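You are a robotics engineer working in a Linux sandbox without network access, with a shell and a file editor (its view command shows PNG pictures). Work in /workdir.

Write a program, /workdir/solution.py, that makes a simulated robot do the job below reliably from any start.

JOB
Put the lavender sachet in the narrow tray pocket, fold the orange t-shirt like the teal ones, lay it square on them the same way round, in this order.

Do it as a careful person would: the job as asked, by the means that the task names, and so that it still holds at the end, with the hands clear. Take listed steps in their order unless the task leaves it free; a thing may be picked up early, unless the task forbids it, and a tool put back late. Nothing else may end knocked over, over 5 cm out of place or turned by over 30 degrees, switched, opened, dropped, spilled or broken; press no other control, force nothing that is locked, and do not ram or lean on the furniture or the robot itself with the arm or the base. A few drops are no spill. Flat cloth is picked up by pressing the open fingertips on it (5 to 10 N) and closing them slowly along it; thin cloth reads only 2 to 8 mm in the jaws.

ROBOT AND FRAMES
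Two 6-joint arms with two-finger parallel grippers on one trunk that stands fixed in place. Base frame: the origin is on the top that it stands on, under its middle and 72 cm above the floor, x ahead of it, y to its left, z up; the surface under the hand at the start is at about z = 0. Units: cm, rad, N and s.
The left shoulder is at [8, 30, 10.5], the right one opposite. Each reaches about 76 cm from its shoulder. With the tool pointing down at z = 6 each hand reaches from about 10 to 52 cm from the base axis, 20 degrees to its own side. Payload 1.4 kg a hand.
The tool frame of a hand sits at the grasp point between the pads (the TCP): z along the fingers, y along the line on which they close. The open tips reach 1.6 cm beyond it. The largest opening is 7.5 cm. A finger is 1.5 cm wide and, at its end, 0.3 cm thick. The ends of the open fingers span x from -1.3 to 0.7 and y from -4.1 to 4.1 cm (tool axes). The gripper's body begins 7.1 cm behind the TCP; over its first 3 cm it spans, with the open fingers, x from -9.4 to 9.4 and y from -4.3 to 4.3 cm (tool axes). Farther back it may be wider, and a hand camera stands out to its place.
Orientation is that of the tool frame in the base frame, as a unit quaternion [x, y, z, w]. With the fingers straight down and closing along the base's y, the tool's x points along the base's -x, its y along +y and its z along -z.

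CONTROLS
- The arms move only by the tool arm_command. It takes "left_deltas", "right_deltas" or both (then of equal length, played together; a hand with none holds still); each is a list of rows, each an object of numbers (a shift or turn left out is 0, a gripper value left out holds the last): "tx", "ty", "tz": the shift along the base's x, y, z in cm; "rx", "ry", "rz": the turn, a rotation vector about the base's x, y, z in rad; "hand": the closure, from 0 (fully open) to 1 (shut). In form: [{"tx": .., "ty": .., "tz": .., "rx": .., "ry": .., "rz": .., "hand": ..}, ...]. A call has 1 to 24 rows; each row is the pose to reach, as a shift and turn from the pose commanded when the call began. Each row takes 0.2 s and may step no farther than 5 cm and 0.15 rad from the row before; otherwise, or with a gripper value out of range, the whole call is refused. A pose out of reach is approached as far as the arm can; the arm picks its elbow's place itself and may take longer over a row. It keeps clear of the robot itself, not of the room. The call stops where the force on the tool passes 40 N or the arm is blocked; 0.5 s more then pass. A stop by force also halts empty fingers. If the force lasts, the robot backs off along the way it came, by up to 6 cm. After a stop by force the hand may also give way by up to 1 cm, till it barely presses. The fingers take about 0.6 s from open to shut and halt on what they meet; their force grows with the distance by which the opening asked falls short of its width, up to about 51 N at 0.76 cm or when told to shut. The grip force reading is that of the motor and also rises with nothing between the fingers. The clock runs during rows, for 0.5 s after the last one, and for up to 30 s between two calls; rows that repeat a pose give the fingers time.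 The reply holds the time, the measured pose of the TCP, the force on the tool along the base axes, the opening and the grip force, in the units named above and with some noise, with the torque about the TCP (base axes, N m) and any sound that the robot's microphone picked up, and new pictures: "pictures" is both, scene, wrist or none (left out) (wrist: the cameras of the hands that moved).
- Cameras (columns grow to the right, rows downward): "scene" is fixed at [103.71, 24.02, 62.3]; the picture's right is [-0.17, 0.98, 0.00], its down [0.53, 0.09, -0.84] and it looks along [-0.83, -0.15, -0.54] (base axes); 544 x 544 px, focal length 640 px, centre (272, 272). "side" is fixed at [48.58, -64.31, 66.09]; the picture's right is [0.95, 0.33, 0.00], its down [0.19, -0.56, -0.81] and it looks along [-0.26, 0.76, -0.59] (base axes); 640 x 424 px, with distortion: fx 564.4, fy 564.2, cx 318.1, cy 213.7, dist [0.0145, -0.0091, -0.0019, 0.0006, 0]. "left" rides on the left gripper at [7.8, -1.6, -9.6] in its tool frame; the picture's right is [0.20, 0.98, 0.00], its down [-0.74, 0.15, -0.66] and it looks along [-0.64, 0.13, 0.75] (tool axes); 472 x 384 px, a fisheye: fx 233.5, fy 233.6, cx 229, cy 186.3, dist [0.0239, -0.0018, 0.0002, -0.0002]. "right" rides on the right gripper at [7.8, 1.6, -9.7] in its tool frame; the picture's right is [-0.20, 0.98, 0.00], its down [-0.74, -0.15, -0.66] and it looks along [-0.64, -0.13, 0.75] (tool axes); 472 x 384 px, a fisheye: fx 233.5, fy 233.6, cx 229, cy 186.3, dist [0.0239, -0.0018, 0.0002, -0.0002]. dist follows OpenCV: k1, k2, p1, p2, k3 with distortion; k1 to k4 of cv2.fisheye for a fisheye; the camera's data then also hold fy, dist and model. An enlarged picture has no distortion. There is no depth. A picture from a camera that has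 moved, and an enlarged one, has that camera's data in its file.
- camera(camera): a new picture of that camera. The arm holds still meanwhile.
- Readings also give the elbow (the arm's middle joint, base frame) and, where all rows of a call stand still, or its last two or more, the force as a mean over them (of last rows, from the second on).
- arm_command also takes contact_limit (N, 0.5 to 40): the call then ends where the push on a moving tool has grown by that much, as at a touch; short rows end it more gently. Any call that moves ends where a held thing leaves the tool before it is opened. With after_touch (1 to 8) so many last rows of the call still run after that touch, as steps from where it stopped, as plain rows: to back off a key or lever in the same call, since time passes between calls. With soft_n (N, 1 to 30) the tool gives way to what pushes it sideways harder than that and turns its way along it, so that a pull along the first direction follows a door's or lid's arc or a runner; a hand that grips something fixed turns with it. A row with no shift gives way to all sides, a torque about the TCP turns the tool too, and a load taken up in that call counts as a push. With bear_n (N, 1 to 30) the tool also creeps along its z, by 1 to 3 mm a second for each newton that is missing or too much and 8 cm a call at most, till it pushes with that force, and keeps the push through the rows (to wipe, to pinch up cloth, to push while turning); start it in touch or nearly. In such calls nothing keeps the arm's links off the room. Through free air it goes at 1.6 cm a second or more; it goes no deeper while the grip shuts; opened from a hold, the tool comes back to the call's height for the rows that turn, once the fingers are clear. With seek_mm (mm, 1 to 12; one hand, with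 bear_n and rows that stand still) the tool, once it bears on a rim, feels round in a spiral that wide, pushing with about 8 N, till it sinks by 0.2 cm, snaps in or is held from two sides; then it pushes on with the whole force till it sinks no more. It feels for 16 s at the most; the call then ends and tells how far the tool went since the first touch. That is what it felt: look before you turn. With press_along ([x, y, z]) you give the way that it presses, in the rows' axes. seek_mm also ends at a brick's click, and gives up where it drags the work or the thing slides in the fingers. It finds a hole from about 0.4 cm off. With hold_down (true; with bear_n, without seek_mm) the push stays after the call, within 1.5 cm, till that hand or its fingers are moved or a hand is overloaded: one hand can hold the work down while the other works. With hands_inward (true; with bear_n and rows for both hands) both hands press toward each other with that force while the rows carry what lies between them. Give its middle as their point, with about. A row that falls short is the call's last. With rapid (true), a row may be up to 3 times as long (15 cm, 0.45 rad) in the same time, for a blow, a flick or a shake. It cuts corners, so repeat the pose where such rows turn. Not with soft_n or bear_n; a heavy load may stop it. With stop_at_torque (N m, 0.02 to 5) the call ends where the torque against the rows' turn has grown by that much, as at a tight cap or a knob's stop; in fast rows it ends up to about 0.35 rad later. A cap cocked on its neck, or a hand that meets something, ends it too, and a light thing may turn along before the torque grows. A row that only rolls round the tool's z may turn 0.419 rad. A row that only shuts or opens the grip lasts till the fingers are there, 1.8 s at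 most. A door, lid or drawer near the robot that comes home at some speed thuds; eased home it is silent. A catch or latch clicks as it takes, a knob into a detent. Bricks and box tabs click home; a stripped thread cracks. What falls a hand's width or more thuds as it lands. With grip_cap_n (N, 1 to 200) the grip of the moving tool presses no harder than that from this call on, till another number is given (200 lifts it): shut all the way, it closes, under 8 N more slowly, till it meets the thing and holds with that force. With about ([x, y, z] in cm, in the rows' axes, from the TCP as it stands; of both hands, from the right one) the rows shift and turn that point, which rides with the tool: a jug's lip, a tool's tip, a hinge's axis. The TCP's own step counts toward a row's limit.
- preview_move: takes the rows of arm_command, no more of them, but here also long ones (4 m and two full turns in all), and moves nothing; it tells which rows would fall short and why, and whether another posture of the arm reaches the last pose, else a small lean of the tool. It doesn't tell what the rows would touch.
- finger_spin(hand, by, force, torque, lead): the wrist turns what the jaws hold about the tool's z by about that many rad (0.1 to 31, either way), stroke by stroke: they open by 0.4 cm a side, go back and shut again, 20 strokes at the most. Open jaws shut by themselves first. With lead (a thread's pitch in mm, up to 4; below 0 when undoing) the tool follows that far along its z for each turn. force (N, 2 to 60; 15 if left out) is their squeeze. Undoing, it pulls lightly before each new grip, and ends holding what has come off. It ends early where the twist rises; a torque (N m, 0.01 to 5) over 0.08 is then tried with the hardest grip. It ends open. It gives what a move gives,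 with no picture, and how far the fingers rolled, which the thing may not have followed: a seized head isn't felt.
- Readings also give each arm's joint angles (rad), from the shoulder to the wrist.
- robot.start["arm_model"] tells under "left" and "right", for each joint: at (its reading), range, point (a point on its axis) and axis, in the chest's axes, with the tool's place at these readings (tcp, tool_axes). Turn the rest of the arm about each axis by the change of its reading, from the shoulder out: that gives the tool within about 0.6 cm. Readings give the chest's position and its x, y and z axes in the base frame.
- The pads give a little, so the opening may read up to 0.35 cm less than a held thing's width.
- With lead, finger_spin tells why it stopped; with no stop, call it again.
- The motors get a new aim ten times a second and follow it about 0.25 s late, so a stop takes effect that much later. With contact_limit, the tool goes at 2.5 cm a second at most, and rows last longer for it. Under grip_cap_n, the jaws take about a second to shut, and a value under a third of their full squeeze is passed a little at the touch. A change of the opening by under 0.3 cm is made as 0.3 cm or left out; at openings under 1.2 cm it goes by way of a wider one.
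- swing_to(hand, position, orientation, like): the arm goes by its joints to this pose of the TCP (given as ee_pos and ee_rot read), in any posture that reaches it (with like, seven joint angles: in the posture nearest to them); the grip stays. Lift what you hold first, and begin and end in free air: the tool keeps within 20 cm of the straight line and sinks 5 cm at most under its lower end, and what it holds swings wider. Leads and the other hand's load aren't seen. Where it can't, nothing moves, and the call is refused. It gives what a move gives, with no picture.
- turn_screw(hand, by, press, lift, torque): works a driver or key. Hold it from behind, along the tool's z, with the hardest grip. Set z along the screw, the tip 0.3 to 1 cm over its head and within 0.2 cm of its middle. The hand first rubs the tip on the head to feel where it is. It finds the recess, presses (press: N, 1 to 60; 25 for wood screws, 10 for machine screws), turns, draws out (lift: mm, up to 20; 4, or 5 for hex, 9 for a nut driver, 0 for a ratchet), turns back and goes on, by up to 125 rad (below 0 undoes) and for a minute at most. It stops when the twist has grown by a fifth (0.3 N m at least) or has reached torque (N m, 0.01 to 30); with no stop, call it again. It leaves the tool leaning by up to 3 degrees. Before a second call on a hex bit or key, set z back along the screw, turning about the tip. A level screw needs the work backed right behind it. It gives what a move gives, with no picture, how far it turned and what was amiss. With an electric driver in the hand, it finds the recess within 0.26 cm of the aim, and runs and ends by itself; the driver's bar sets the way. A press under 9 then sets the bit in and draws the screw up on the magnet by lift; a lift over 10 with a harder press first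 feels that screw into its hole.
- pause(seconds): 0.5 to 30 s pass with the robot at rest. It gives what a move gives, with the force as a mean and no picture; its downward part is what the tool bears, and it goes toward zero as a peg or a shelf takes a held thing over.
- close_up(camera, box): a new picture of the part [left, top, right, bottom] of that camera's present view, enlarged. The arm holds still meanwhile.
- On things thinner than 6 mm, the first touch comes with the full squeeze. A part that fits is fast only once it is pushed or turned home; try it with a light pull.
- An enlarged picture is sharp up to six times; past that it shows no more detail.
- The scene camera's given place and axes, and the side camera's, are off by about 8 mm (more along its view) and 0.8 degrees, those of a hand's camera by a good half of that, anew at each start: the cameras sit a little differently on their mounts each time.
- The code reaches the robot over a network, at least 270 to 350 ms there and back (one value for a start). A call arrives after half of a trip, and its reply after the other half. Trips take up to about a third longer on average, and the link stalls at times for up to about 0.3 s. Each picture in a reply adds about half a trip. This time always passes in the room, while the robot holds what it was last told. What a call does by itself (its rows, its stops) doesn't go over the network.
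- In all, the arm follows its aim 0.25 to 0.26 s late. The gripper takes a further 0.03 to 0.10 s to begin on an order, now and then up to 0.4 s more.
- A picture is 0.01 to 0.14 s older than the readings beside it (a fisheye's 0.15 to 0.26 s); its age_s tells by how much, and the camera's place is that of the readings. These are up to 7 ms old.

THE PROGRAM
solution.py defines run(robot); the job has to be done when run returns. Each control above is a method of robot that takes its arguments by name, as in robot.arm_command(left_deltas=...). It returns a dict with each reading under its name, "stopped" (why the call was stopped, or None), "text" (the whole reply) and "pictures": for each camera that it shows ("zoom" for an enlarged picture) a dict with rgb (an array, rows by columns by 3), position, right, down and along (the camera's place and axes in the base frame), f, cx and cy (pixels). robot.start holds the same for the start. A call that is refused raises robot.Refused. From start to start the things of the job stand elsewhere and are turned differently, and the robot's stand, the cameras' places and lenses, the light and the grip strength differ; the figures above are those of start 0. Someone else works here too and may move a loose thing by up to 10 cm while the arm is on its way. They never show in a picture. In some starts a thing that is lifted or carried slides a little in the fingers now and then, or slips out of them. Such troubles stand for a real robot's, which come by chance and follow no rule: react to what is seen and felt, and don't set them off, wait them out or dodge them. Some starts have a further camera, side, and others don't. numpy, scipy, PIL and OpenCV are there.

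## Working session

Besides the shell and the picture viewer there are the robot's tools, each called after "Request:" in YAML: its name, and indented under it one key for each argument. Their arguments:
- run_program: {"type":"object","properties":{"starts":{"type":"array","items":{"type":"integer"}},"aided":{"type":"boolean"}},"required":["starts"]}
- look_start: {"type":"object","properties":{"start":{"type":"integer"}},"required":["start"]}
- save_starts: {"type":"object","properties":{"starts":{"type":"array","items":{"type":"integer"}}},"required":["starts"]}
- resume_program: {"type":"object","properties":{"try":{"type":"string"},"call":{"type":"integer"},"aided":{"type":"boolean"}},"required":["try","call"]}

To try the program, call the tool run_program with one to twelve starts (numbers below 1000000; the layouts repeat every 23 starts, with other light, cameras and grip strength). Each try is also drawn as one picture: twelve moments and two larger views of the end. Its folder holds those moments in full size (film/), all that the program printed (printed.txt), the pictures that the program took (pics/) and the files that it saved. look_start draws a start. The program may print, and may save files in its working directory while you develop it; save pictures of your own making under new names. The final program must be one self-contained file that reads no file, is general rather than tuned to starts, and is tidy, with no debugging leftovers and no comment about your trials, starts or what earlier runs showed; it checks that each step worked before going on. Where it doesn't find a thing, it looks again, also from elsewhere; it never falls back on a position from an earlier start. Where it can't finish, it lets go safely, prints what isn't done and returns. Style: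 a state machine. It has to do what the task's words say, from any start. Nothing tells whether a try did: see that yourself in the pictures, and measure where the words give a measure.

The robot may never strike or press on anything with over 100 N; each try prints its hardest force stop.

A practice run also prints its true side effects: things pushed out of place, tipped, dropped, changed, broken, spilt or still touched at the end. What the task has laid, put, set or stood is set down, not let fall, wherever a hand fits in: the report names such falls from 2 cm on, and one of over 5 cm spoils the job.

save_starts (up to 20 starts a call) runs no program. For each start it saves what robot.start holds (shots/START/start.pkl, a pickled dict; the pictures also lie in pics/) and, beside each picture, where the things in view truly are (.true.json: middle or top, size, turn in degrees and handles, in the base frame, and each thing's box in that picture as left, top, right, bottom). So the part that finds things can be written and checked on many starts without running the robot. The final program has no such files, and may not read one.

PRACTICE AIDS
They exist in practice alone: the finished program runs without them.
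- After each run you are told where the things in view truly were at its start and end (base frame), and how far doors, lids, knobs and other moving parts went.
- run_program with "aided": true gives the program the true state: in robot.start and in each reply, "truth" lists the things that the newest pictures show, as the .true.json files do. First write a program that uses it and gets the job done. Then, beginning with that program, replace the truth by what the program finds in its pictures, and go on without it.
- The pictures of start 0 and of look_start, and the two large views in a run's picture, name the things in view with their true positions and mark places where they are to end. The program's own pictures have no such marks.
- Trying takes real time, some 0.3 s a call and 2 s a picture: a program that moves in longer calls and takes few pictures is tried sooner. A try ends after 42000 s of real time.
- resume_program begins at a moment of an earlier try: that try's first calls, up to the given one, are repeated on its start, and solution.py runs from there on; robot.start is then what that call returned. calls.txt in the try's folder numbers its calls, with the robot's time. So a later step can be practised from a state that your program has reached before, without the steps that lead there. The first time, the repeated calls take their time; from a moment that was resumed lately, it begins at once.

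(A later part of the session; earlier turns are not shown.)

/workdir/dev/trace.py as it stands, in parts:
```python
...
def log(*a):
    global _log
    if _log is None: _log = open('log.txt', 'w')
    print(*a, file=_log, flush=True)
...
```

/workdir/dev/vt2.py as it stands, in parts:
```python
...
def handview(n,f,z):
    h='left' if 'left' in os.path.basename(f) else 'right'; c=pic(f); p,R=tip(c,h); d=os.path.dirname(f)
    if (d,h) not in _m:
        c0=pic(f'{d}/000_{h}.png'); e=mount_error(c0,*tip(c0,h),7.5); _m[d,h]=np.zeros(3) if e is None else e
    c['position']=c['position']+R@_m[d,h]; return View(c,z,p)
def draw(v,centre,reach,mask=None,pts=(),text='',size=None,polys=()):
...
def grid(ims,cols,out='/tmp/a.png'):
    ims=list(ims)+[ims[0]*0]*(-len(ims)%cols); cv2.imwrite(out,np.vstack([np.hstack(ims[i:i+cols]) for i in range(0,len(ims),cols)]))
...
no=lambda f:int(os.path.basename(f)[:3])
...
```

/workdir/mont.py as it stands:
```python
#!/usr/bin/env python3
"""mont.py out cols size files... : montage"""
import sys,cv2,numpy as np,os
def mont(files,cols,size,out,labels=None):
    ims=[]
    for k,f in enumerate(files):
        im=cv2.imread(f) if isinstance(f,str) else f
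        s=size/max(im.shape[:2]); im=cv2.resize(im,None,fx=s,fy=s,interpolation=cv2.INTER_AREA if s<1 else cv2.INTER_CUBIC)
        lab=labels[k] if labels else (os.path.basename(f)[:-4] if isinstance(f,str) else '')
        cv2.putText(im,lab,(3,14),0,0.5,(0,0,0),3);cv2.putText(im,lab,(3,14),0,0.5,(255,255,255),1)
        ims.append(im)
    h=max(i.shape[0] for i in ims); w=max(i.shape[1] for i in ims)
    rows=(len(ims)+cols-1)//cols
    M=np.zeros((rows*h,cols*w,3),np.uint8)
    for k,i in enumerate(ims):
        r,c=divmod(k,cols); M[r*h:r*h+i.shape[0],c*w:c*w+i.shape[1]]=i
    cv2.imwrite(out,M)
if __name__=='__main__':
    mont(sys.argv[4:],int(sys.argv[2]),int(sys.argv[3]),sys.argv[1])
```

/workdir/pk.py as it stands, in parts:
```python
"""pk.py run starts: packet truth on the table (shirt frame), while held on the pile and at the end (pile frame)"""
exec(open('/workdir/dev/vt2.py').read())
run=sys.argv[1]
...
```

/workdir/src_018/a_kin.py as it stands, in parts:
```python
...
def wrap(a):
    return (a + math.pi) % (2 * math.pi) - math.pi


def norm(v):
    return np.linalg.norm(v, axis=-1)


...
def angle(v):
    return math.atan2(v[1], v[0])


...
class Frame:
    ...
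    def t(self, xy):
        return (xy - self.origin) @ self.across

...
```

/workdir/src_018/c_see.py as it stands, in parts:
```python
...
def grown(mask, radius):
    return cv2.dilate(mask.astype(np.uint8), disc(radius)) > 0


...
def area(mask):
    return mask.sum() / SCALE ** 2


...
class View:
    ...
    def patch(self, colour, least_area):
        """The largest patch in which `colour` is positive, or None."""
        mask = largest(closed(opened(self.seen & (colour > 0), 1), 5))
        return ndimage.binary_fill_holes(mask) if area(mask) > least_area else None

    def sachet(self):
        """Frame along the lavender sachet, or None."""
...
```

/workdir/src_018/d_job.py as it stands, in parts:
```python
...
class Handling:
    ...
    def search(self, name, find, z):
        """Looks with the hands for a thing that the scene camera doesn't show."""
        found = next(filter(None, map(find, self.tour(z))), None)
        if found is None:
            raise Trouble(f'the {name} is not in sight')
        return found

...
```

View /tmp/a.png

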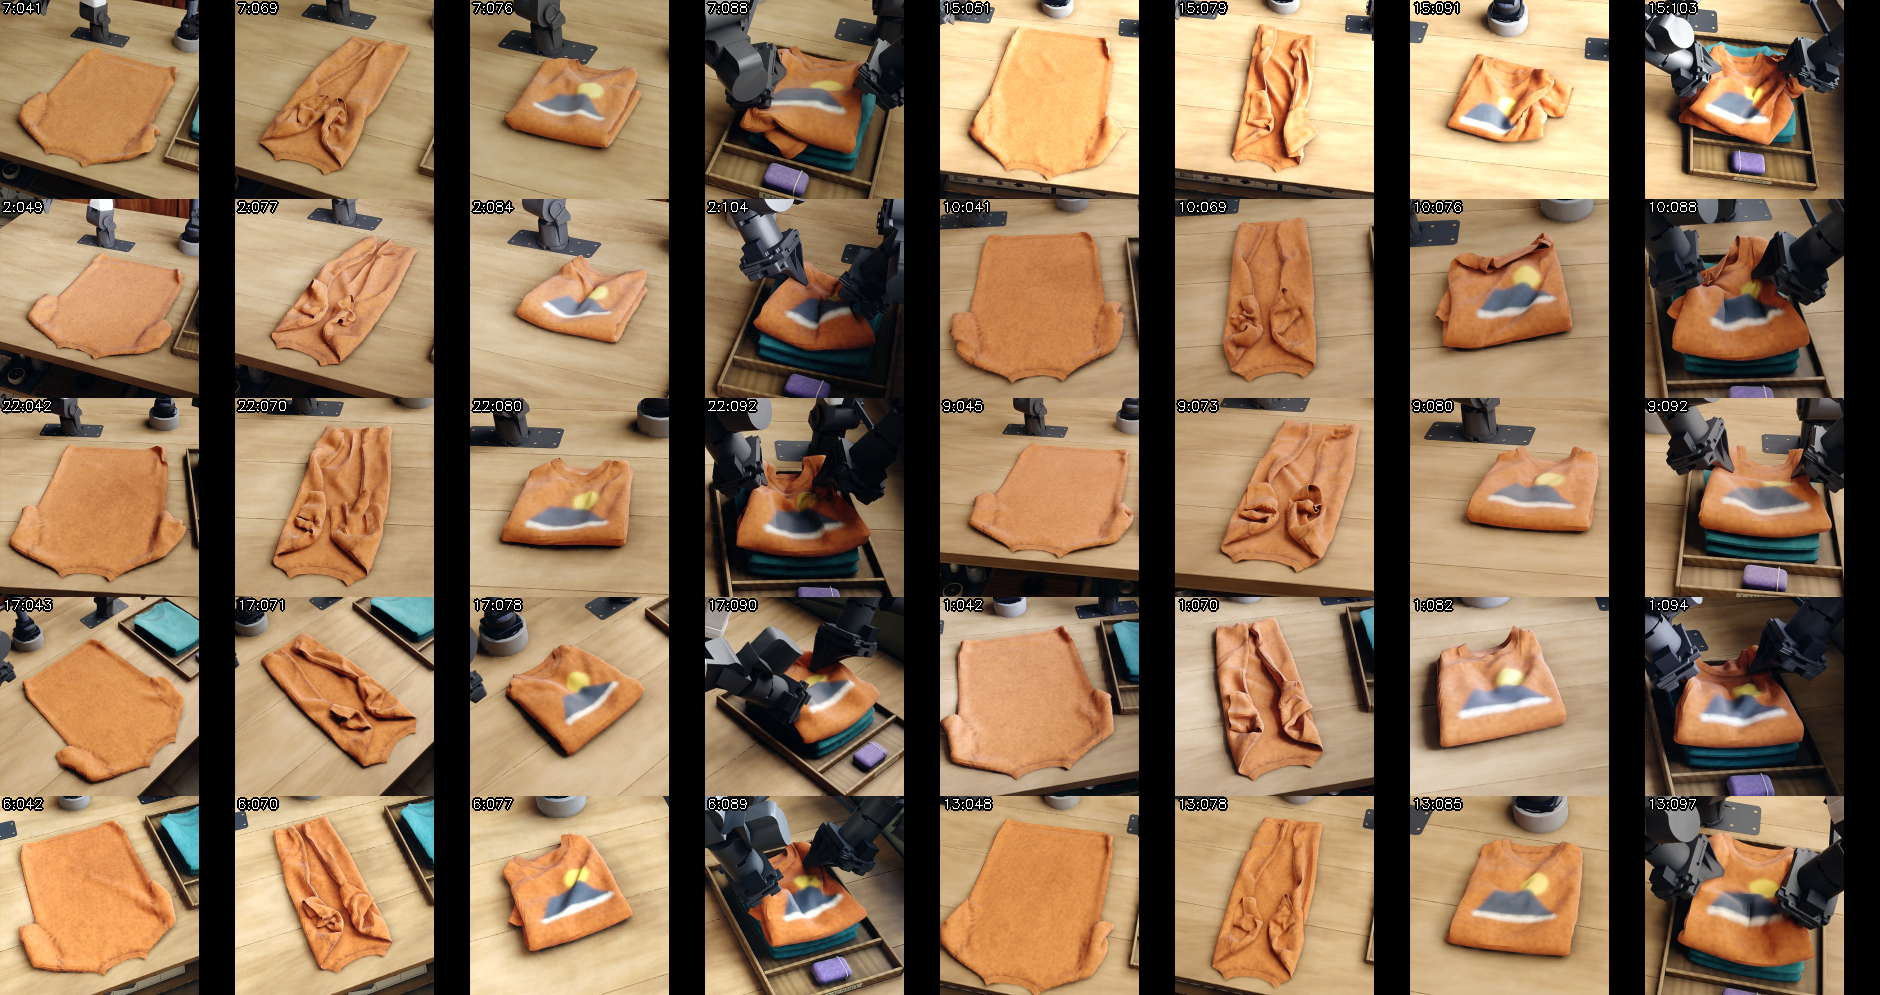

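```bash
cd /workdir && cat runs/018_start21/log.txt | cut -c1-150 | sed -n 1,32p; ls runs/018_start21/pics/*.png | tr '\n' ' ' | sed 's#runs/018_start21/pics/##g'; echo; ls runs/018_start19/pics/*.png | head -26| tr '\n' ' ' | sed 's#runs/018_start19/pics/##g'
```

```text
VARIANT 0 4.5
STATE survey frame None
[1.9 real 6] n6 gap41.8 l cmd[26.0, 26.0, 19.0] at[26.5, 26.0, 19.2] Fz3.0 w7.5 r cmd[26.0, -26.0, 19.0] at[26.5, -26.3, 19.0] Fz0.9 w7.5 scene
  PILE err s 0.6 t 0.1 yaw 2.4 pocket 0.5
[4.4 real 9] n6 gap36.0 l cmd[37.9, 19.1, 9.0] at[37.7, 19.5, 8.8] Fz-2.6 w7.5 left
  PILE err s -0.3 t -1.2 yaw 2.4 pocket -0.3
[8.7 real 15] n16 gap32.2 l cmd[47.0, 18.3, 6.0] at[47.0, 18.4, 6.3] Fz1.7 w7.5 left
  POCKET err s -0.4 yaw -1.0
STATE stow_sachet frame None
[12.3 real 12] n12 gap32.8 l cmd[26.0, 9.7, 19.0] at[26.4, 9.5, 19.0] Fz2.4 w7.5 r cmd[26.0, -42.3, 19.0] at[25.8, -41.9, 18.9] Fz-2.3 w7.5 scene
[15.2 real 8] n9 gap32.9 l cmd[50.6, -0.6, 10.0] at[50.6, -0.7, 10.5] Fz-4.8 w7.5 
[16.8 real 6] n4 gap33.6 l cmd[50.6, -0.6, 5.4] at[50.4, -0.5, 4.5] Fz1.7 w7.5 left
[18.7 real 8] n4 gap30.3 l cmd[48.0, -2.9, 5.4] at[47.9, -2.8, 4.7] Fz2.3 w7.5 left
[21.2 real 8] n7 gap30.8 l cmd[48.3, -2.3, 0.7] at[48.1, -2.5, 1.9] Fz6.6 w7.5 
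[24.5 real 12] n1 gap31.9 l cmd[48.3, -2.3, 0.7] at[48.3, -2.6, 1.6] Fz0.1 w4.3 
[27.4 real 12] n10 gap31.3 l cmd[46.9, 18.3, 4.4] at[47.0, 18.1, 4.0] Fz0.6 w4.28 
[30.3 real 11] n10 gap47.3 l cmd[46.9, 18.3, 1.3] at[47.1, 18.1, 1.9] Fz4.5 w4.23 
[34.0 real 16] n11 gap47.3 l cmd[46.9, 18.3, 6.5] at[46.8, 18.4, 6.0] Fz-1.1 w7.5 left
STATE check_sachet frame None
STATE stow_sachet frame None
[37.5 real 10] n12 gap36.6 l cmd[26.0, 9.7, 19.0] at[26.3, 9.5, 19.0] Fz3.3 w7.5 r cmd[26.0, -42.3, 19.0] at[25.8, -41.9, 18.9] Fz-0.8 w7.5 scene
[40.6 real 7] n10 gap38.1 l cmd[46.5, 18.1, 10.0] at[46.3, 17.8, 10.3] Fz-3.8 w7.5 
[42.3 real 6] n4 gap46.8 l cmd[46.5, 18.1, 7.8] at[46.4, 17.9, 8.0] Fz0.8 w7.5 left
TROUBLE stow_sachet the sachet is no longer where it was seen
[45.9 real 10] n12 gap36.6 l cmd[26.0, 9.7, 19.0] at[26.4, 9.5, 18.9] Fz1.7 w7.5 r cmd[26.0, -42.3, 19.0] at[25.9, -42.0, 19.0] Fz-0.7 w7.5 scene
STATE stow_sachet frame None
[49.0 real 8] n10 gap38.1 l cmd[46.4, 17.8, 10.0] at[46.2, 17.6, 10.3] Fz-3.9 w7.5 
[50.7 real 6] n4 gap46.6 l cmd[46.4, 17.8, 7.8] at[46.3, 17.6, 7.9] Fz2.3 w7.5 left
TROUBLE stow_sachet the sachet is no longer where it was seen
[54.2 real 10] n12 gap36.6 l cmd[26.0, 9.7, 19.0] at[26.2, 9.5, 19.0] Fz2.5 w7.5 r cmd[26.0, -42.3, 19.0] at[25.9, -42.0, 19.0] Fz-1.1 w7.5 scene
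STATE stow_sachet frame None
[57.3 real 8] n10 gap38.1 l cmd[46.5, 18.0, 10.0] at[46.2, 17.7, 10.3] Fz-1.3 w7.5 
000_left.png 000_right.png 000_scene.png 000_side.png 001_scene.png 002_left.png 003_left.png 005_scene.png 007_left.png 008_left.png 016_left.png 017_scene.png 019_left.png 020_scene.png 022_left.png 023_scene.png 025_left.png 026_scene.png 028_left.png 029_scene.png 
000_left.png 000_right.png 000_scene.png 000_side.png 001_scene.png 002_left.png 003_left.png 005_scene.png 007_left.png 009_left.png 016_left.png 017_scene.png 018_left.png 021_scene.png 022_zoom.png 023_right.png 026_right.png 029_right.png 035_scene.png 036_zoom.png 037_left.png 040_scene.png 041_zoom.png 045_scene.png 046_zoom.png 047_left.png 
```

```bash
cd /workdir && A=runs/018_start21/pics; B=runs/018_start19/pics; python mont.py /tmp/a.png 4 440 $A/005_scene.png $A/007_left.png $A/016_left.png $A/019_left.png $B/017_scene.png $B/018_left.png $B/021_scene.png $B/023_right.png
```

```text
(no output)
```

View /tmp/a.png

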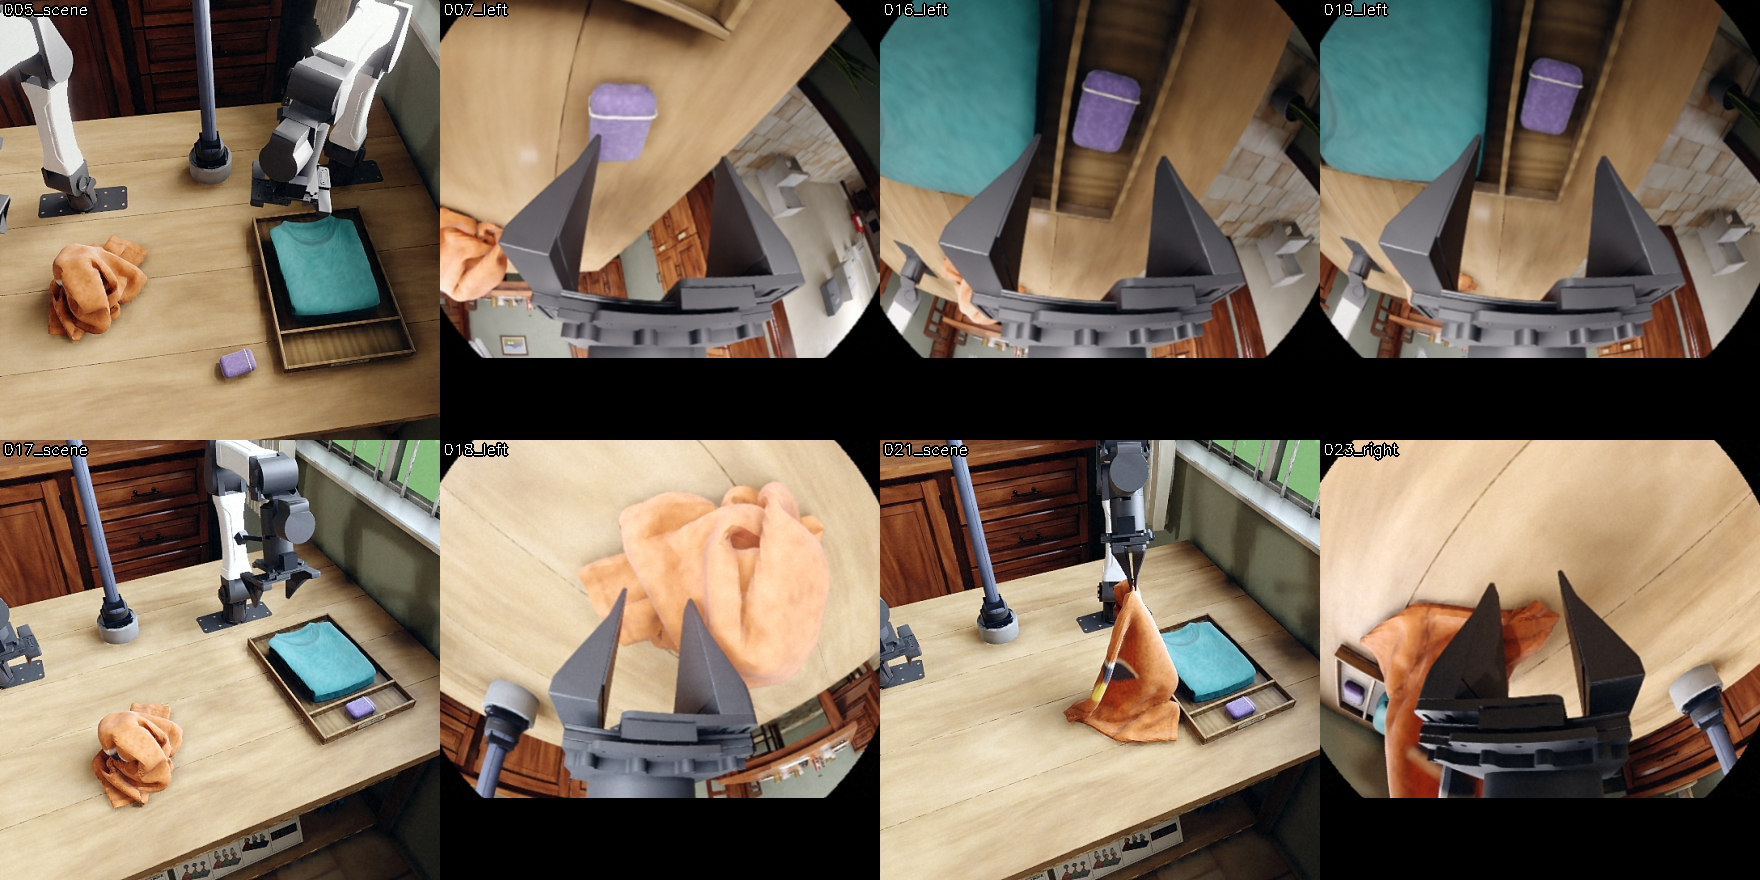

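```bash
cd /workdir && grep -h FAULT runs/01[4-8]_*/log.txt | cut -c1-90 | sort | uniq -c | sort -rn | head; cat > /tmp/sa.py <<'EOF'
exec(open('/workdir/dev/vt2.py').read())
def pictures(d):
    """(state, camera, file) for each picture the program asked for, from the log"""
    L=open(d+'/log.txt').read().splitlines(); st=None; out=[]
    files={c:[f for f in sorted(glob.glob(d+f'/pics/*_{c}.png')) if no(f)>0] for c in('left','right','scene')}
    for l in L:
        if l.startswith('STATE'): st=l.split()[1]
        m=re.search(r' (scene|left|right|right/left|left/right)$',l) if l.startswith('[') else None
        if m:
            for c in m[1].split('/'):
                if files[c]: out.append((st,c,files[c].pop(0)))
    return out
if __name__=='__main__':
    ims=[];E_=[]
    for d in sorted(glob.glob('runs/01[5-8]_start*')):
        if not os.path.exists(d+'/log.txt'): continue
        n=int(d.split('start')[1]); L=open(d+'/log.txt').read().splitlines(); E=[l for l in L if l.startswith('END')]
        if not E: continue
        s=[t for t in json.loads(E[-1][4:]) if 'sachet' in t['name']]
        P=[p for p in pictures(d) if p[0]=='stow_sachet' and p[1]=='left']
        if not s or not P: continue
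        s=s[0]; v=handview(n,P[-1][2],1.7); f=v.sachet()
        if f is None: print(d,'None'); ims.append(draw(v,s['centre'],8,None,[],d[5:],200)); continue
        e=f.origin-s['centre'][:2]; y=math.degrees(wrap(2*(angle(f.along)-math.radians(s['yaw'])))/2); E_.append([*e,y])
        if norm(e)>1.2 or abs(y)>10: print(d,e.round(1),round(y)); ims.append(draw(v,s['centre'],8,None,[(f.origin,(0,0,255))],d[5:],200))
    print(len(E_),np.mean(E_,0).round(2),np.std(E_,0).round(2))
    if ims: grid(ims,6)
EOF
sed -n '2,/^    return out/p' /tmp/sa.py >> dev/vt2.py; python /tmp/sa.py
python - <<'EOF'
exec(open('/workdir/dev/vt2.py').read())
v=handview(21,'/workdir/runs/018_start21/pics/016_left.png',1.7)
purple=np.minimum(v.red-5,0.5*v.red-v.yellow-12); core=v.patch(purple,5); wood=np.median(v.yellow[v.warm])
cool=np.minimum(0.3*(wood-20),3)+0.3*v.red-v.yellow
m=v.patch(np.where(grown(core,12),np.minimum(cool,v.red-2),-1),12); print(area(core),area(m),wood,[np.median(x[k]).round(1) for k in(core,m&~core) for x in (v.light,v.red,v.yellow)])
EOF
```

```text
      9   FAULT stopped in row 9 (left hand): the force on the tool passed its limit at 40 N (the 
      5   FAULT stopped in row 10 (left hand): the arm was blocked (arm near the other arm); the c
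      3   FAULT stopped in row 11 (left hand): the arm was blocked; the commanded pose is now the 
      2   FAULT stopped in row 13 (right hand): the force on the tool passed its limit at 40 N (th
      2   FAULT stopped in row 10 (left hand): the force on the tool passed its limit at 47 N (the
      2   FAULT stopped in row 10 (left hand): the force on the tool passed its limit at 46 N (the
      2   FAULT stopped in row 10 (left hand): the force on the tool passed its limit at 40 N (the
      1   FAULT stopped in row 9 (right hand): the force on the tool passed its limit at 40 N (the
      1   FAULT stopped in row 9 (left hand): the force on the tool passed its limit at 48 N (the 
      1   FAULT stopped in row 7 (left hand): the arm was blocked; the commanded pose is now the m
runs/016_start16 [2.  0.6] 13
runs/016_start21 [-1.5  0.4] -4
runs/017_start21 [-1.5  0.4] -3
runs/018_start21 [-1.1  0.4] -87
46 [-0.04  0.04 -1.41] [ 0.54  0.31 13.2 ]
28.56 40.84 23.71875 [np.float32(43.4), np.float32(17.7), np.float32(-23.5), np.float32(7.7), np.float32(3.6), np.float32(0.7)]
```

```bash
cd /workdir && wc -l src/*.py && cat src/a_kin.py src/b_arms.py
```

```text
  262 src/a_kin.py
  104 src/b_arms.py
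  297 src/c_see.py
  578 src/d_job.py
 1241 total
"""Puts the sachet in the tray's pocket, then spreads, folds and stacks the t-shirt.

Lengths are in cm, angles in rad, and the position of a hand is that of its fingertips.
"""
import math
from collections import Counter, namedtuple

import cv2
import numpy as np
from scipy import ndimage, stats
from scipy.spatial.transform import Rotation


class Trouble(Exception):
    """A step did not go as planned."""


class Slipped(Trouble):
    """What a hand held has left its fingers."""


# ---------------------------------------------------------------- geometry

HANDS = ('left', 'right')
SIDE = {'left': 1.0, 'right': -1.0}
OTHER = {'left': 'right', 'right': 'left'}
DOWN = np.diag([-1.0, 1.0, -1.0])
UP = np.array([0.0, 0.0, 1.0])


def wrap(a):
    return (a + math.pi) % (2 * math.pi) - math.pi


def norm(v):
    return np.linalg.norm(v, axis=-1)


def unit(v):
    return np.asarray(v, float) / (norm(v) + 1e-9)


def angle(v):
    return math.atan2(v[1], v[0])


def heading(a):
    return np.array([math.cos(a), math.sin(a)])


def left_of(v):
    return np.array([-v[1], v[0]])


def at(xy, z):
    return np.array([xy[0], xy[1], z], float)


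def turn(vector):
    return Rotation.from_rotvec(vector).as_matrix()


def turn_between(start, end):
    return Rotation.from_matrix(end @ start.T).as_rotvec()


def lean(R, toward, by):
    """R with the fingers swung toward a level direction."""
    return turn([by * toward[1], -by * toward[0], 0.0]) @ R


def tool(yaw):
    """Fingers straight down, the camera looking along `yaw` and the jaws closing across it."""
    return turn([0, 0, yaw]) @ DOWN


class Frame:
    """Level axes: s runs along `along`, t to its left."""

    def __init__(self, origin, along):
        self.origin, self.along = np.asarray(origin, float), unit(along)
        self.across = left_of(self.along)

    def point(self, s, t=0.0):
        return self.origin + s * self.along + t * self.across

    def s(self, xy):
        return (xy - self.origin) @ self.along

    def t(self, xy):
        return (xy - self.origin) @ self.across

    def covers(self, xy, size, margin=0.0):
        return (abs(self.s(xy)) < size[0] / 2 + margin) & (abs(self.t(xy)) < size[1] / 2 + margin)


# ---------------------------------------------------------------- reach and clearance

BASE = {'left': np.array([6.0, 30.0]), 'right': np.array([6.0, -30.0])}
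UPPER, FORE, BEND, WRIST, TOOL_Z, TOOL_X, TIP = 26.4, 25.22, 0.2402, 7.4, 18.23, 4.41, 1.6
Q_LOW = np.array([-2.4, -1.45, 0.3, -1.49, -1.45, -2.0])
Q_HIGH = np.array([2.4, 2.0, 2.8, 1.49, 1.45, 2.0])

# Spheres that cover the left arm: link, place in the link's axes, radius. The last two are its camera.
SPHERES = np.array([
    (0, 0, 0, -8.5, 4.6), (0, 2.5, 0, 0.6, 4.7), (0, 7.9, 0, -4.1, 1.9),
    (1, 0, 0, 3.1, 5.1), (1, 0.6, 0, 8.7, 3.7), (1, 0, 0, 15, 3.6), (1, 0, 0, 20, 3.4), (1, 0, 0, 26.4, 4.3),
    (2, -4, 0, 5, 3.3), (2, -3, 0, 10, 3.3), (2, -2, 0, 15, 2.8), (2, -1, 0, 20, 2.6),
    (2, 0, 3, 25.2, 3), (2, 0, -3, 25.2, 3),
    (3, -4, 0, 2.5, 2.8), (3, -4.7, 0, 7.4, 2.8), (3, -8.5, 0, 7.6, 3), (4, 0, 0, 0.5, 3), (4, 0, 0, 4.2, 2.8),
    (5, 0, 2.6, -1.4, 0.7), (5, 0, -2.6, -1.4, 0.7), (5, -2.4, 3, -4.6, 1.4), (5, -2.4, -3, -4.6, 1.4),
    (5, -7.6, 2.9, -9.8, 2.1), (5, -7.6, -2.9, -9.8, 2.1), (5, -1.2, 3.3, -9.4, 2), (5, -1.2, -3.3, -9.4, 2),
    (5, 3.7, -1.1, -14.3, 1.3), (5, 7.7, -1.7, -12, 1.8)])
LINK, RADIUS = SPHERES[:, 0].astype(int), SPHERES[:, 4]
WHOLE_ARM, SHOULDER, GRIPPER, GRIPPER_BODY = slice(None), slice(0, 6), slice(-10, None), slice(-6, None)


def small_turns():
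    """Rotations of growing size, finely spaced at first."""
    fine, coarse = (np.mgrid[-n:n + 1, -n:n + 1, -n:n + 1].reshape(3, -1).T * step for n, step in ((7, 0.035), (14, 0.11)))
    vectors = np.vstack([fine, coarse[norm(coarse) > 0.25]])
    return turn(vectors[np.argsort(norm(vectors), kind='stable')[:12000]])


NUDGES = small_turns()


def azimuth(hand, p):
    return angle(np.asarray(p[:2]) - BASE[hand])


def off_base(hand, p):
    """The position nearest p that is far enough from the arm's base, and from the trunk, for a hand at that height."""
    for centre, least in ((BASE[hand], min(10.5 + 0.35 * p[2], 14.0)), (np.zeros(2), 11.0)):
        p = at(centre + unit(p[:2] - centre) * max(norm(p[:2] - centre), least), p[2])
    return p


def farthest_x(hand, y, z):
    """How far ahead a hand gets at this y and z."""
    radius = 2.0 + math.sqrt(74.0 ** 2 - (z - 10.5) ** 2)
    return BASE[hand][0] + math.sqrt(radius ** 2 - (y - BASE[hand][1]) ** 2)


def joints(hand, p, R):
    """Joint angles for fingertip poses of any leading shape; zero where the wrist is over the base."""
    wrist = p - TOOL_Z * R[..., 2] - TOOL_X * R[..., 0]
    offset, z = wrist[..., :2] - BASE[hand], R[..., 2]
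    yaw, radius = np.arctan2(offset[..., 1], offset[..., 0]), norm(offset)
    c, s = np.cos(yaw), np.sin(yaw)
    side = np.arcsin(np.clip(c * z[..., 1] - s * z[..., 0], -1, 1))
    pitch = (np.arctan2(c * z[..., 0] + s * z[..., 1], z[..., 2]) + 1) % (2 * math.pi) - 1
    r, h = radius - WRIST * np.sin(pitch) - 2.0, wrist[..., 2] - WRIST * np.cos(pitch) - 10.5
    elbow = np.arccos(np.clip((r * r + h * h - UPPER ** 2 - FORE ** 2) / (2 * UPPER * FORE), -1, 1))
    shoulder = np.arctan2(r, h) - np.arctan2(FORE * np.sin(elbow), UPPER + FORE * np.cos(elbow))
    unrolled = np.stack([np.cos(pitch) * c, np.cos(pitch) * s, -np.sin(pitch)], -1)
    roll = np.arctan2(-(unrolled * R[..., 1]).sum(-1), (unrolled * R[..., 0]).sum(-1))
    return np.stack([yaw, shoulder, elbow, pitch - shoulder - elbow - BEND, side, roll], -1) * (radius > 3.0)[..., None]


def spheres(hand, p, R):
    """Centres of the spheres that cover an arm."""
    q = joints(hand, p, R)
    c, s, o = np.cos(q[..., 0]), np.sin(q[..., 0]), np.zeros_like(q[..., 0])
    out, left, up = np.stack([c, s, o], -1), np.stack([-s, c, o], -1), np.stack([o, o, o + 1], -1)

    def pitched(a):
        cos, sin = np.cos(a)[..., None], np.sin(a)[..., None]
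        return np.stack([cos * out - sin * up, left, sin * out + cos * up], -1)

    axes = [pitched(a) for a in (o, q[..., 1], q[..., 1:3].sum(-1), q[..., 1:4].sum(-1) + BEND)]
    axes += [np.stack([axes[3][..., 0], np.cross(R[..., 2], axes[3][..., 0]), R[..., 2]], -1), R + 0 * axes[0]]
    origins = [at(BASE[hand], 10.5) + 0 * out]
    for step in (2 * out, UPPER * axes[1][..., 2], FORE * axes[2][..., 2], WRIST * axes[3][..., 2]):
        origins.append(origins[-1] + step)
    origins.append(p + 0 * out)
    local = SPHERES[:, 1:4].copy()
    local[-2:, 1] *= SIDE[hand]
    return np.stack(origins, -2)[..., LINK, :] + (np.stack(axes, -3)[..., LINK, :, :] @ local[..., None])[..., 0]


def gap(a, b, part_a=WHOLE_ARM, part_b=WHOLE_ARM):
    """Least distance between two sets of spheres."""
    a, b = a[..., part_a, :], b[..., part_b, :]
    squared = (a * a).sum(-1)[..., :, None] + (b * b).sum(-1)[..., None, :] - 2 * a @ np.swapaxes(b, -1, -2)
    return (np.sqrt(np.maximum(squared, 0)) - RADIUS[part_a, None] - RADIUS[part_b]).min((-1, -2))


def attitudes(inward, tilt=0.0, dip=0.0, turned=(-1, 1), firm=1.0):
    """Orientations that close about along `inward`, each with a cost.

    The hand leans across its jaws by about `tilt`, and along them by about `dip`, which lowers the outer finger.
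    `turned` lists the sides (+1: left of `inward`) to which its camera may look.
    """
    swerves = [0, -0.12, 0.12, -0.25, 0.25, -0.45, 0.45, -0.7, 0.7, -1.0, 1.0]
    dips = dip + np.arange(-1.0, 0.7, 0.2) if dip else [0.0]
    swerve, side, t, d = (v.ravel() for v in np.meshgrid(swerves, turned, np.arange(-0.8, 0.81, 0.1), dips))
    yaw = angle(inward) + swerve + side * math.pi / 2
    R = Rotation.from_euler('ZXY', np.c_[yaw, -side * d, -t]).as_matrix() @ DOWN
    cost = firm * abs(swerve) + 0.8 * abs(t - tilt) + 1.5 * np.maximum(-t, 0) * (dip == 0) + 1.5 * abs(d - dip)
    return R, cost


class Space:
    """Tells which hand poses are within reach and clear of the robot, the table, what stands on it and a wall beside it."""

    def __init__(self):
        self.blocks, self.wall = [], np.inf

    def height(self, xy):
        z = np.zeros(xy.shape[:-1])
        for frame, size in self.blocks:
            z = np.maximum(z, size[2] * frame.covers(xy, size, 1.5))
        return z

    def allows(self, hand, p, R, margin=0.0, other=None):
        q = joints(hand, p, R)
        ok = ((q > Q_LOW + margin) & (q < Q_HIGH - margin)).all(-1)
        if ok.any():
            c = spheres(hand, np.broadcast_to(p, R.shape[:-1])[ok], R[ok])
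            body, pole = c[:, GRIPPER_BODY], np.where(c[..., 2] - RADIUS < 10, 6.0, 3.5)
            clear = gap(c, c, GRIPPER, SHOULDER) > 1.3 + 15 * margin
            clear &= ((norm(c[..., :2]) - RADIUS > pole) & (c[..., 1] + RADIUS < self.wall)).all(-1)
            clear &= (body[..., 2] - RADIUS[GRIPPER_BODY] > self.height(body[..., :2]) + 0.3).all(-1)
            if other is not None:
                clear &= gap(c, other[ok] if other.ndim == 3 else other) > 1.2 + 15 * margin
            ok[ok] = clear
        return ok

    def fit(self, hand, p, R, margin=0.0, other=None):
        """An allowed orientation near R: leant outward if that helps, else turned any way."""
        leant = turn(np.arange(0, 2.2, 0.025)[:, None] * at(-left_of(heading(azimuth(hand, p))), 0)) @ R
        q = joints(hand, p, leant)
        R = leant[((q > Q_LOW + margin) & (q < Q_HIGH - margin))[:, 1:4].all(-1).argmax()]
        for nudges in np.split(NUDGES, [1, 100, 500, 1500, 3500, 7000]):
            ok = self.allows(hand, p, nudges @ R, margin, other)
            if ok.any():
                return nudges[ok.argmax()] @ R
        raise Trouble(f'the {hand} hand cannot reach {np.round(p, 1)}')

    def choose(self, wishes, other=None):
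        """The cheapest orientations that suit one or both hands. wishes: hand -> (positions, orientations, costs)."""
        options = {}
        for hand, (positions, R, cost) in wishes.items():
            cost = cost + 0.05 * abs(joints(hand, positions[0], R)[:, 5])
            for p in positions:
                ok = self.allows(hand, p, R, 0.03, other)
                R, cost = R[ok], cost[ok]
                if not len(R):
                    raise Trouble(f'the {hand} hand cannot work at {np.round(p, 1)}')
            order = np.argsort(cost)
            order = np.r_[order[:50], order[50::1 + len(order) // 60]]
            options[hand] = R[order], cost[order], spheres(hand, positions[0], R[order])
        if len(options) == 1:
            return {hand: R[0] for hand, (R, _, _) in options.items()}
        (R_left, cost_left, left), (R_right, cost_right, right) = options['left'], options['right']
        room = gap(left[:, None], right[None])
        total = np.where(room > 1.8, cost_left[:, None] + cost_right + 0.15 * np.maximum(3.5 - room, 0), np.inf)
        i, j = np.unravel_index(total.argmin(), total.shape)
        if np.isinf(total[i, j]):
            raise Trouble("the hands are in each other's way")
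        return {'left': R_left[i], 'right': R_right[j]}


# ---------------------------------------------------------------- motion

# One hand's goal in a step: what is None stays as it is, and the step takes at least `rows` rows.
To = namedtuple('To', 'p R jaws rows', defaults=(None, None, None, 1))
WIDE_OPEN = 7.5


class Arms:
    """Moves the fingertips along straight lines, turning the hands where they must to stay clear."""

    def __init__(self, robot):
        self.robot, self.reading, self.space = robot, dict(robot.start), Space()
        self.aim = {hand: self.pose(hand) for hand in HANDS}
        self.jaws = {hand: self.width(hand) for hand in HANDS}

    def pose(self, hand):
        R = Rotation.from_quat(self.reading[hand + '_ee_rot']).as_matrix()
        return np.array(self.reading[hand + '_ee_pos'], float) + TIP * R[:, 2], R

    def width(self, hand):
        return self.reading[hand + '_grip_width']

    def choose(self, wishes):
        resting = [spheres(hand, *self.aim[hand]) for hand in HANDS if hand not in wishes]
        return self.space.choose(wishes, *resting)

    def move(self, *steps, stride=4.7, look=None, **options):
        """Plays steps, each a dict of hand -> To; with `look`, it comes to rest and takes those pictures."""
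        rows = self.plan(steps, stride)
        if look:
            rows = {hand: poses + poses[-1:] * 2 for hand, poses in rows.items()}
        count = max(map(len, rows.values()))
        for i in range(0, count, 24):
            if look and i + 24 >= count:
                options['pictures'] = look
            self.send({hand: poses[i:i + 24] for hand, poses in rows.items()}, options)

    def plan(self, steps, stride):
        hands = [hand for hand in HANDS if any(hand in step for step in steps)]
        rows = {hand: [(*self.aim[hand], self.jaws[hand])] for hand in hands}
        for step in steps:
            start = {hand: To(*rows[hand][-1]) for hand in hands}
            goal = {hand: To(*(a if b is None else b for a, b in zip(start[hand], step.get(hand, To())))) for hand in hands}
            ends = {hand: (np.array([goal[hand].p], float), np.array([goal[hand].R])) for hand in hands}
            self.make_feasible(ends, 0.02)
            shift = {hand: ends[hand][0][0] - start[hand].p for hand in hands}
            spin = {hand: turn_between(start[hand].R, ends[hand][1][0]) for hand in hands}
            n = math.ceil(max(max(goal[hand].rows, norm(shift[hand]) / stride, norm(spin[hand]) / 0.14) for hand in hands))
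            f = np.arange(1, n + 1)[:, None] / n
            line = {hand: (start[hand].p + f * shift[hand], turn(f * spin[hand]) @ start[hand].R) for hand in hands}
            self.make_feasible(line, 0.0)
            for hand in hands:
                rows[hand] += zip(*line[hand], start[hand].jaws + f[:, 0] * (goal[hand].jaws - start[hand].jaws))
        return self.subdivided(rows)

    def make_feasible(self, poses, margin):
        """Turns the hands in rows of poses as far as needed; the arm that reaches less far gives way."""
        order = sorted(poses, key=lambda hand: -norm(poses[hand][0][-1, :2] - BASE[hand]))
        second = OTHER[order[0]]
        other = spheres(second, *poses.get(second, self.aim[second]))
        if second in poses:
            other[:, SHOULDER.stop - 1:, 2] = 1000.0
        for hand in order:
            ps, Rs = poses[hand]
            for i in np.nonzero(~self.space.allows(hand, ps, Rs, margin, other))[0]:
                Rs[i] = self.space.fit(hand, ps[i], Rs[i], margin, other[i] if other.ndim == 3 else other)
            other = spheres(hand, ps, Rs)

    @staticmethod
    def subdivided(rows):
        """Splits rows that turn farther than the robot accepts."""
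        out = {hand: [] for hand in rows}
        for i in range(1, max(map(len, rows.values()))):
            spin = {hand: turn_between(poses[i - 1][1], poses[i][1]) for hand, poses in rows.items()}
            n = max(1, *(math.ceil(norm(v) / 0.148) for v in spin.values()))
            for hand, poses in rows.items():
                (p0, R0, jaws0), (p1, _, jaws1) = poses[i - 1:i + 1]
                for f in np.arange(1, n + 1) / n:
                    out[hand].append((p0 + f * (p1 - p0), turn(f * spin[hand]) @ R0, jaws0 + f * (jaws1 - jaws0)))
        return out

    def send(self, rows, options):
        deltas = {}
        for hand, poses in rows.items():
            p0, R0 = self.aim[hand]
            values = [(*(p - p0 - TIP * (R - R0)[:, 2]), *turn_between(R0, R), np.clip(1 - jaws / WIDE_OPEN, 0, 1))
                      for p, R, jaws in poses]
            deltas[hand + '_deltas'] = [dict(zip(('tx', 'ty', 'tz', 'rx', 'ry', 'rz', 'hand'), map(float, v))) for v in values]
        try:
            reply = self.robot.arm_command(**deltas, **options)
            fault = reply['stopped'] or ('a hand fell short' if 'out of reach' in reply['text'] else None)
        except self.robot.Refused as refusal:
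            reply, fault = self.robot.pause(seconds=0.5), str(refusal)
        self.reading.update(reply)
        for hand, poses in rows.items():
            if fault:
                gripping = self.jaws[hand] == poses[-1][2] == 0 or self.width(hand) < 1.2
                self.aim[hand], self.jaws[hand] = self.pose(hand), 0.0 if gripping else self.width(hand)
            else:
                self.aim[hand], self.jaws[hand] = poses[-1][:2], poses[-1][2]
        if fault:
            raise (Slipped if 'left the tool' in fault else Trouble)(fault)
```

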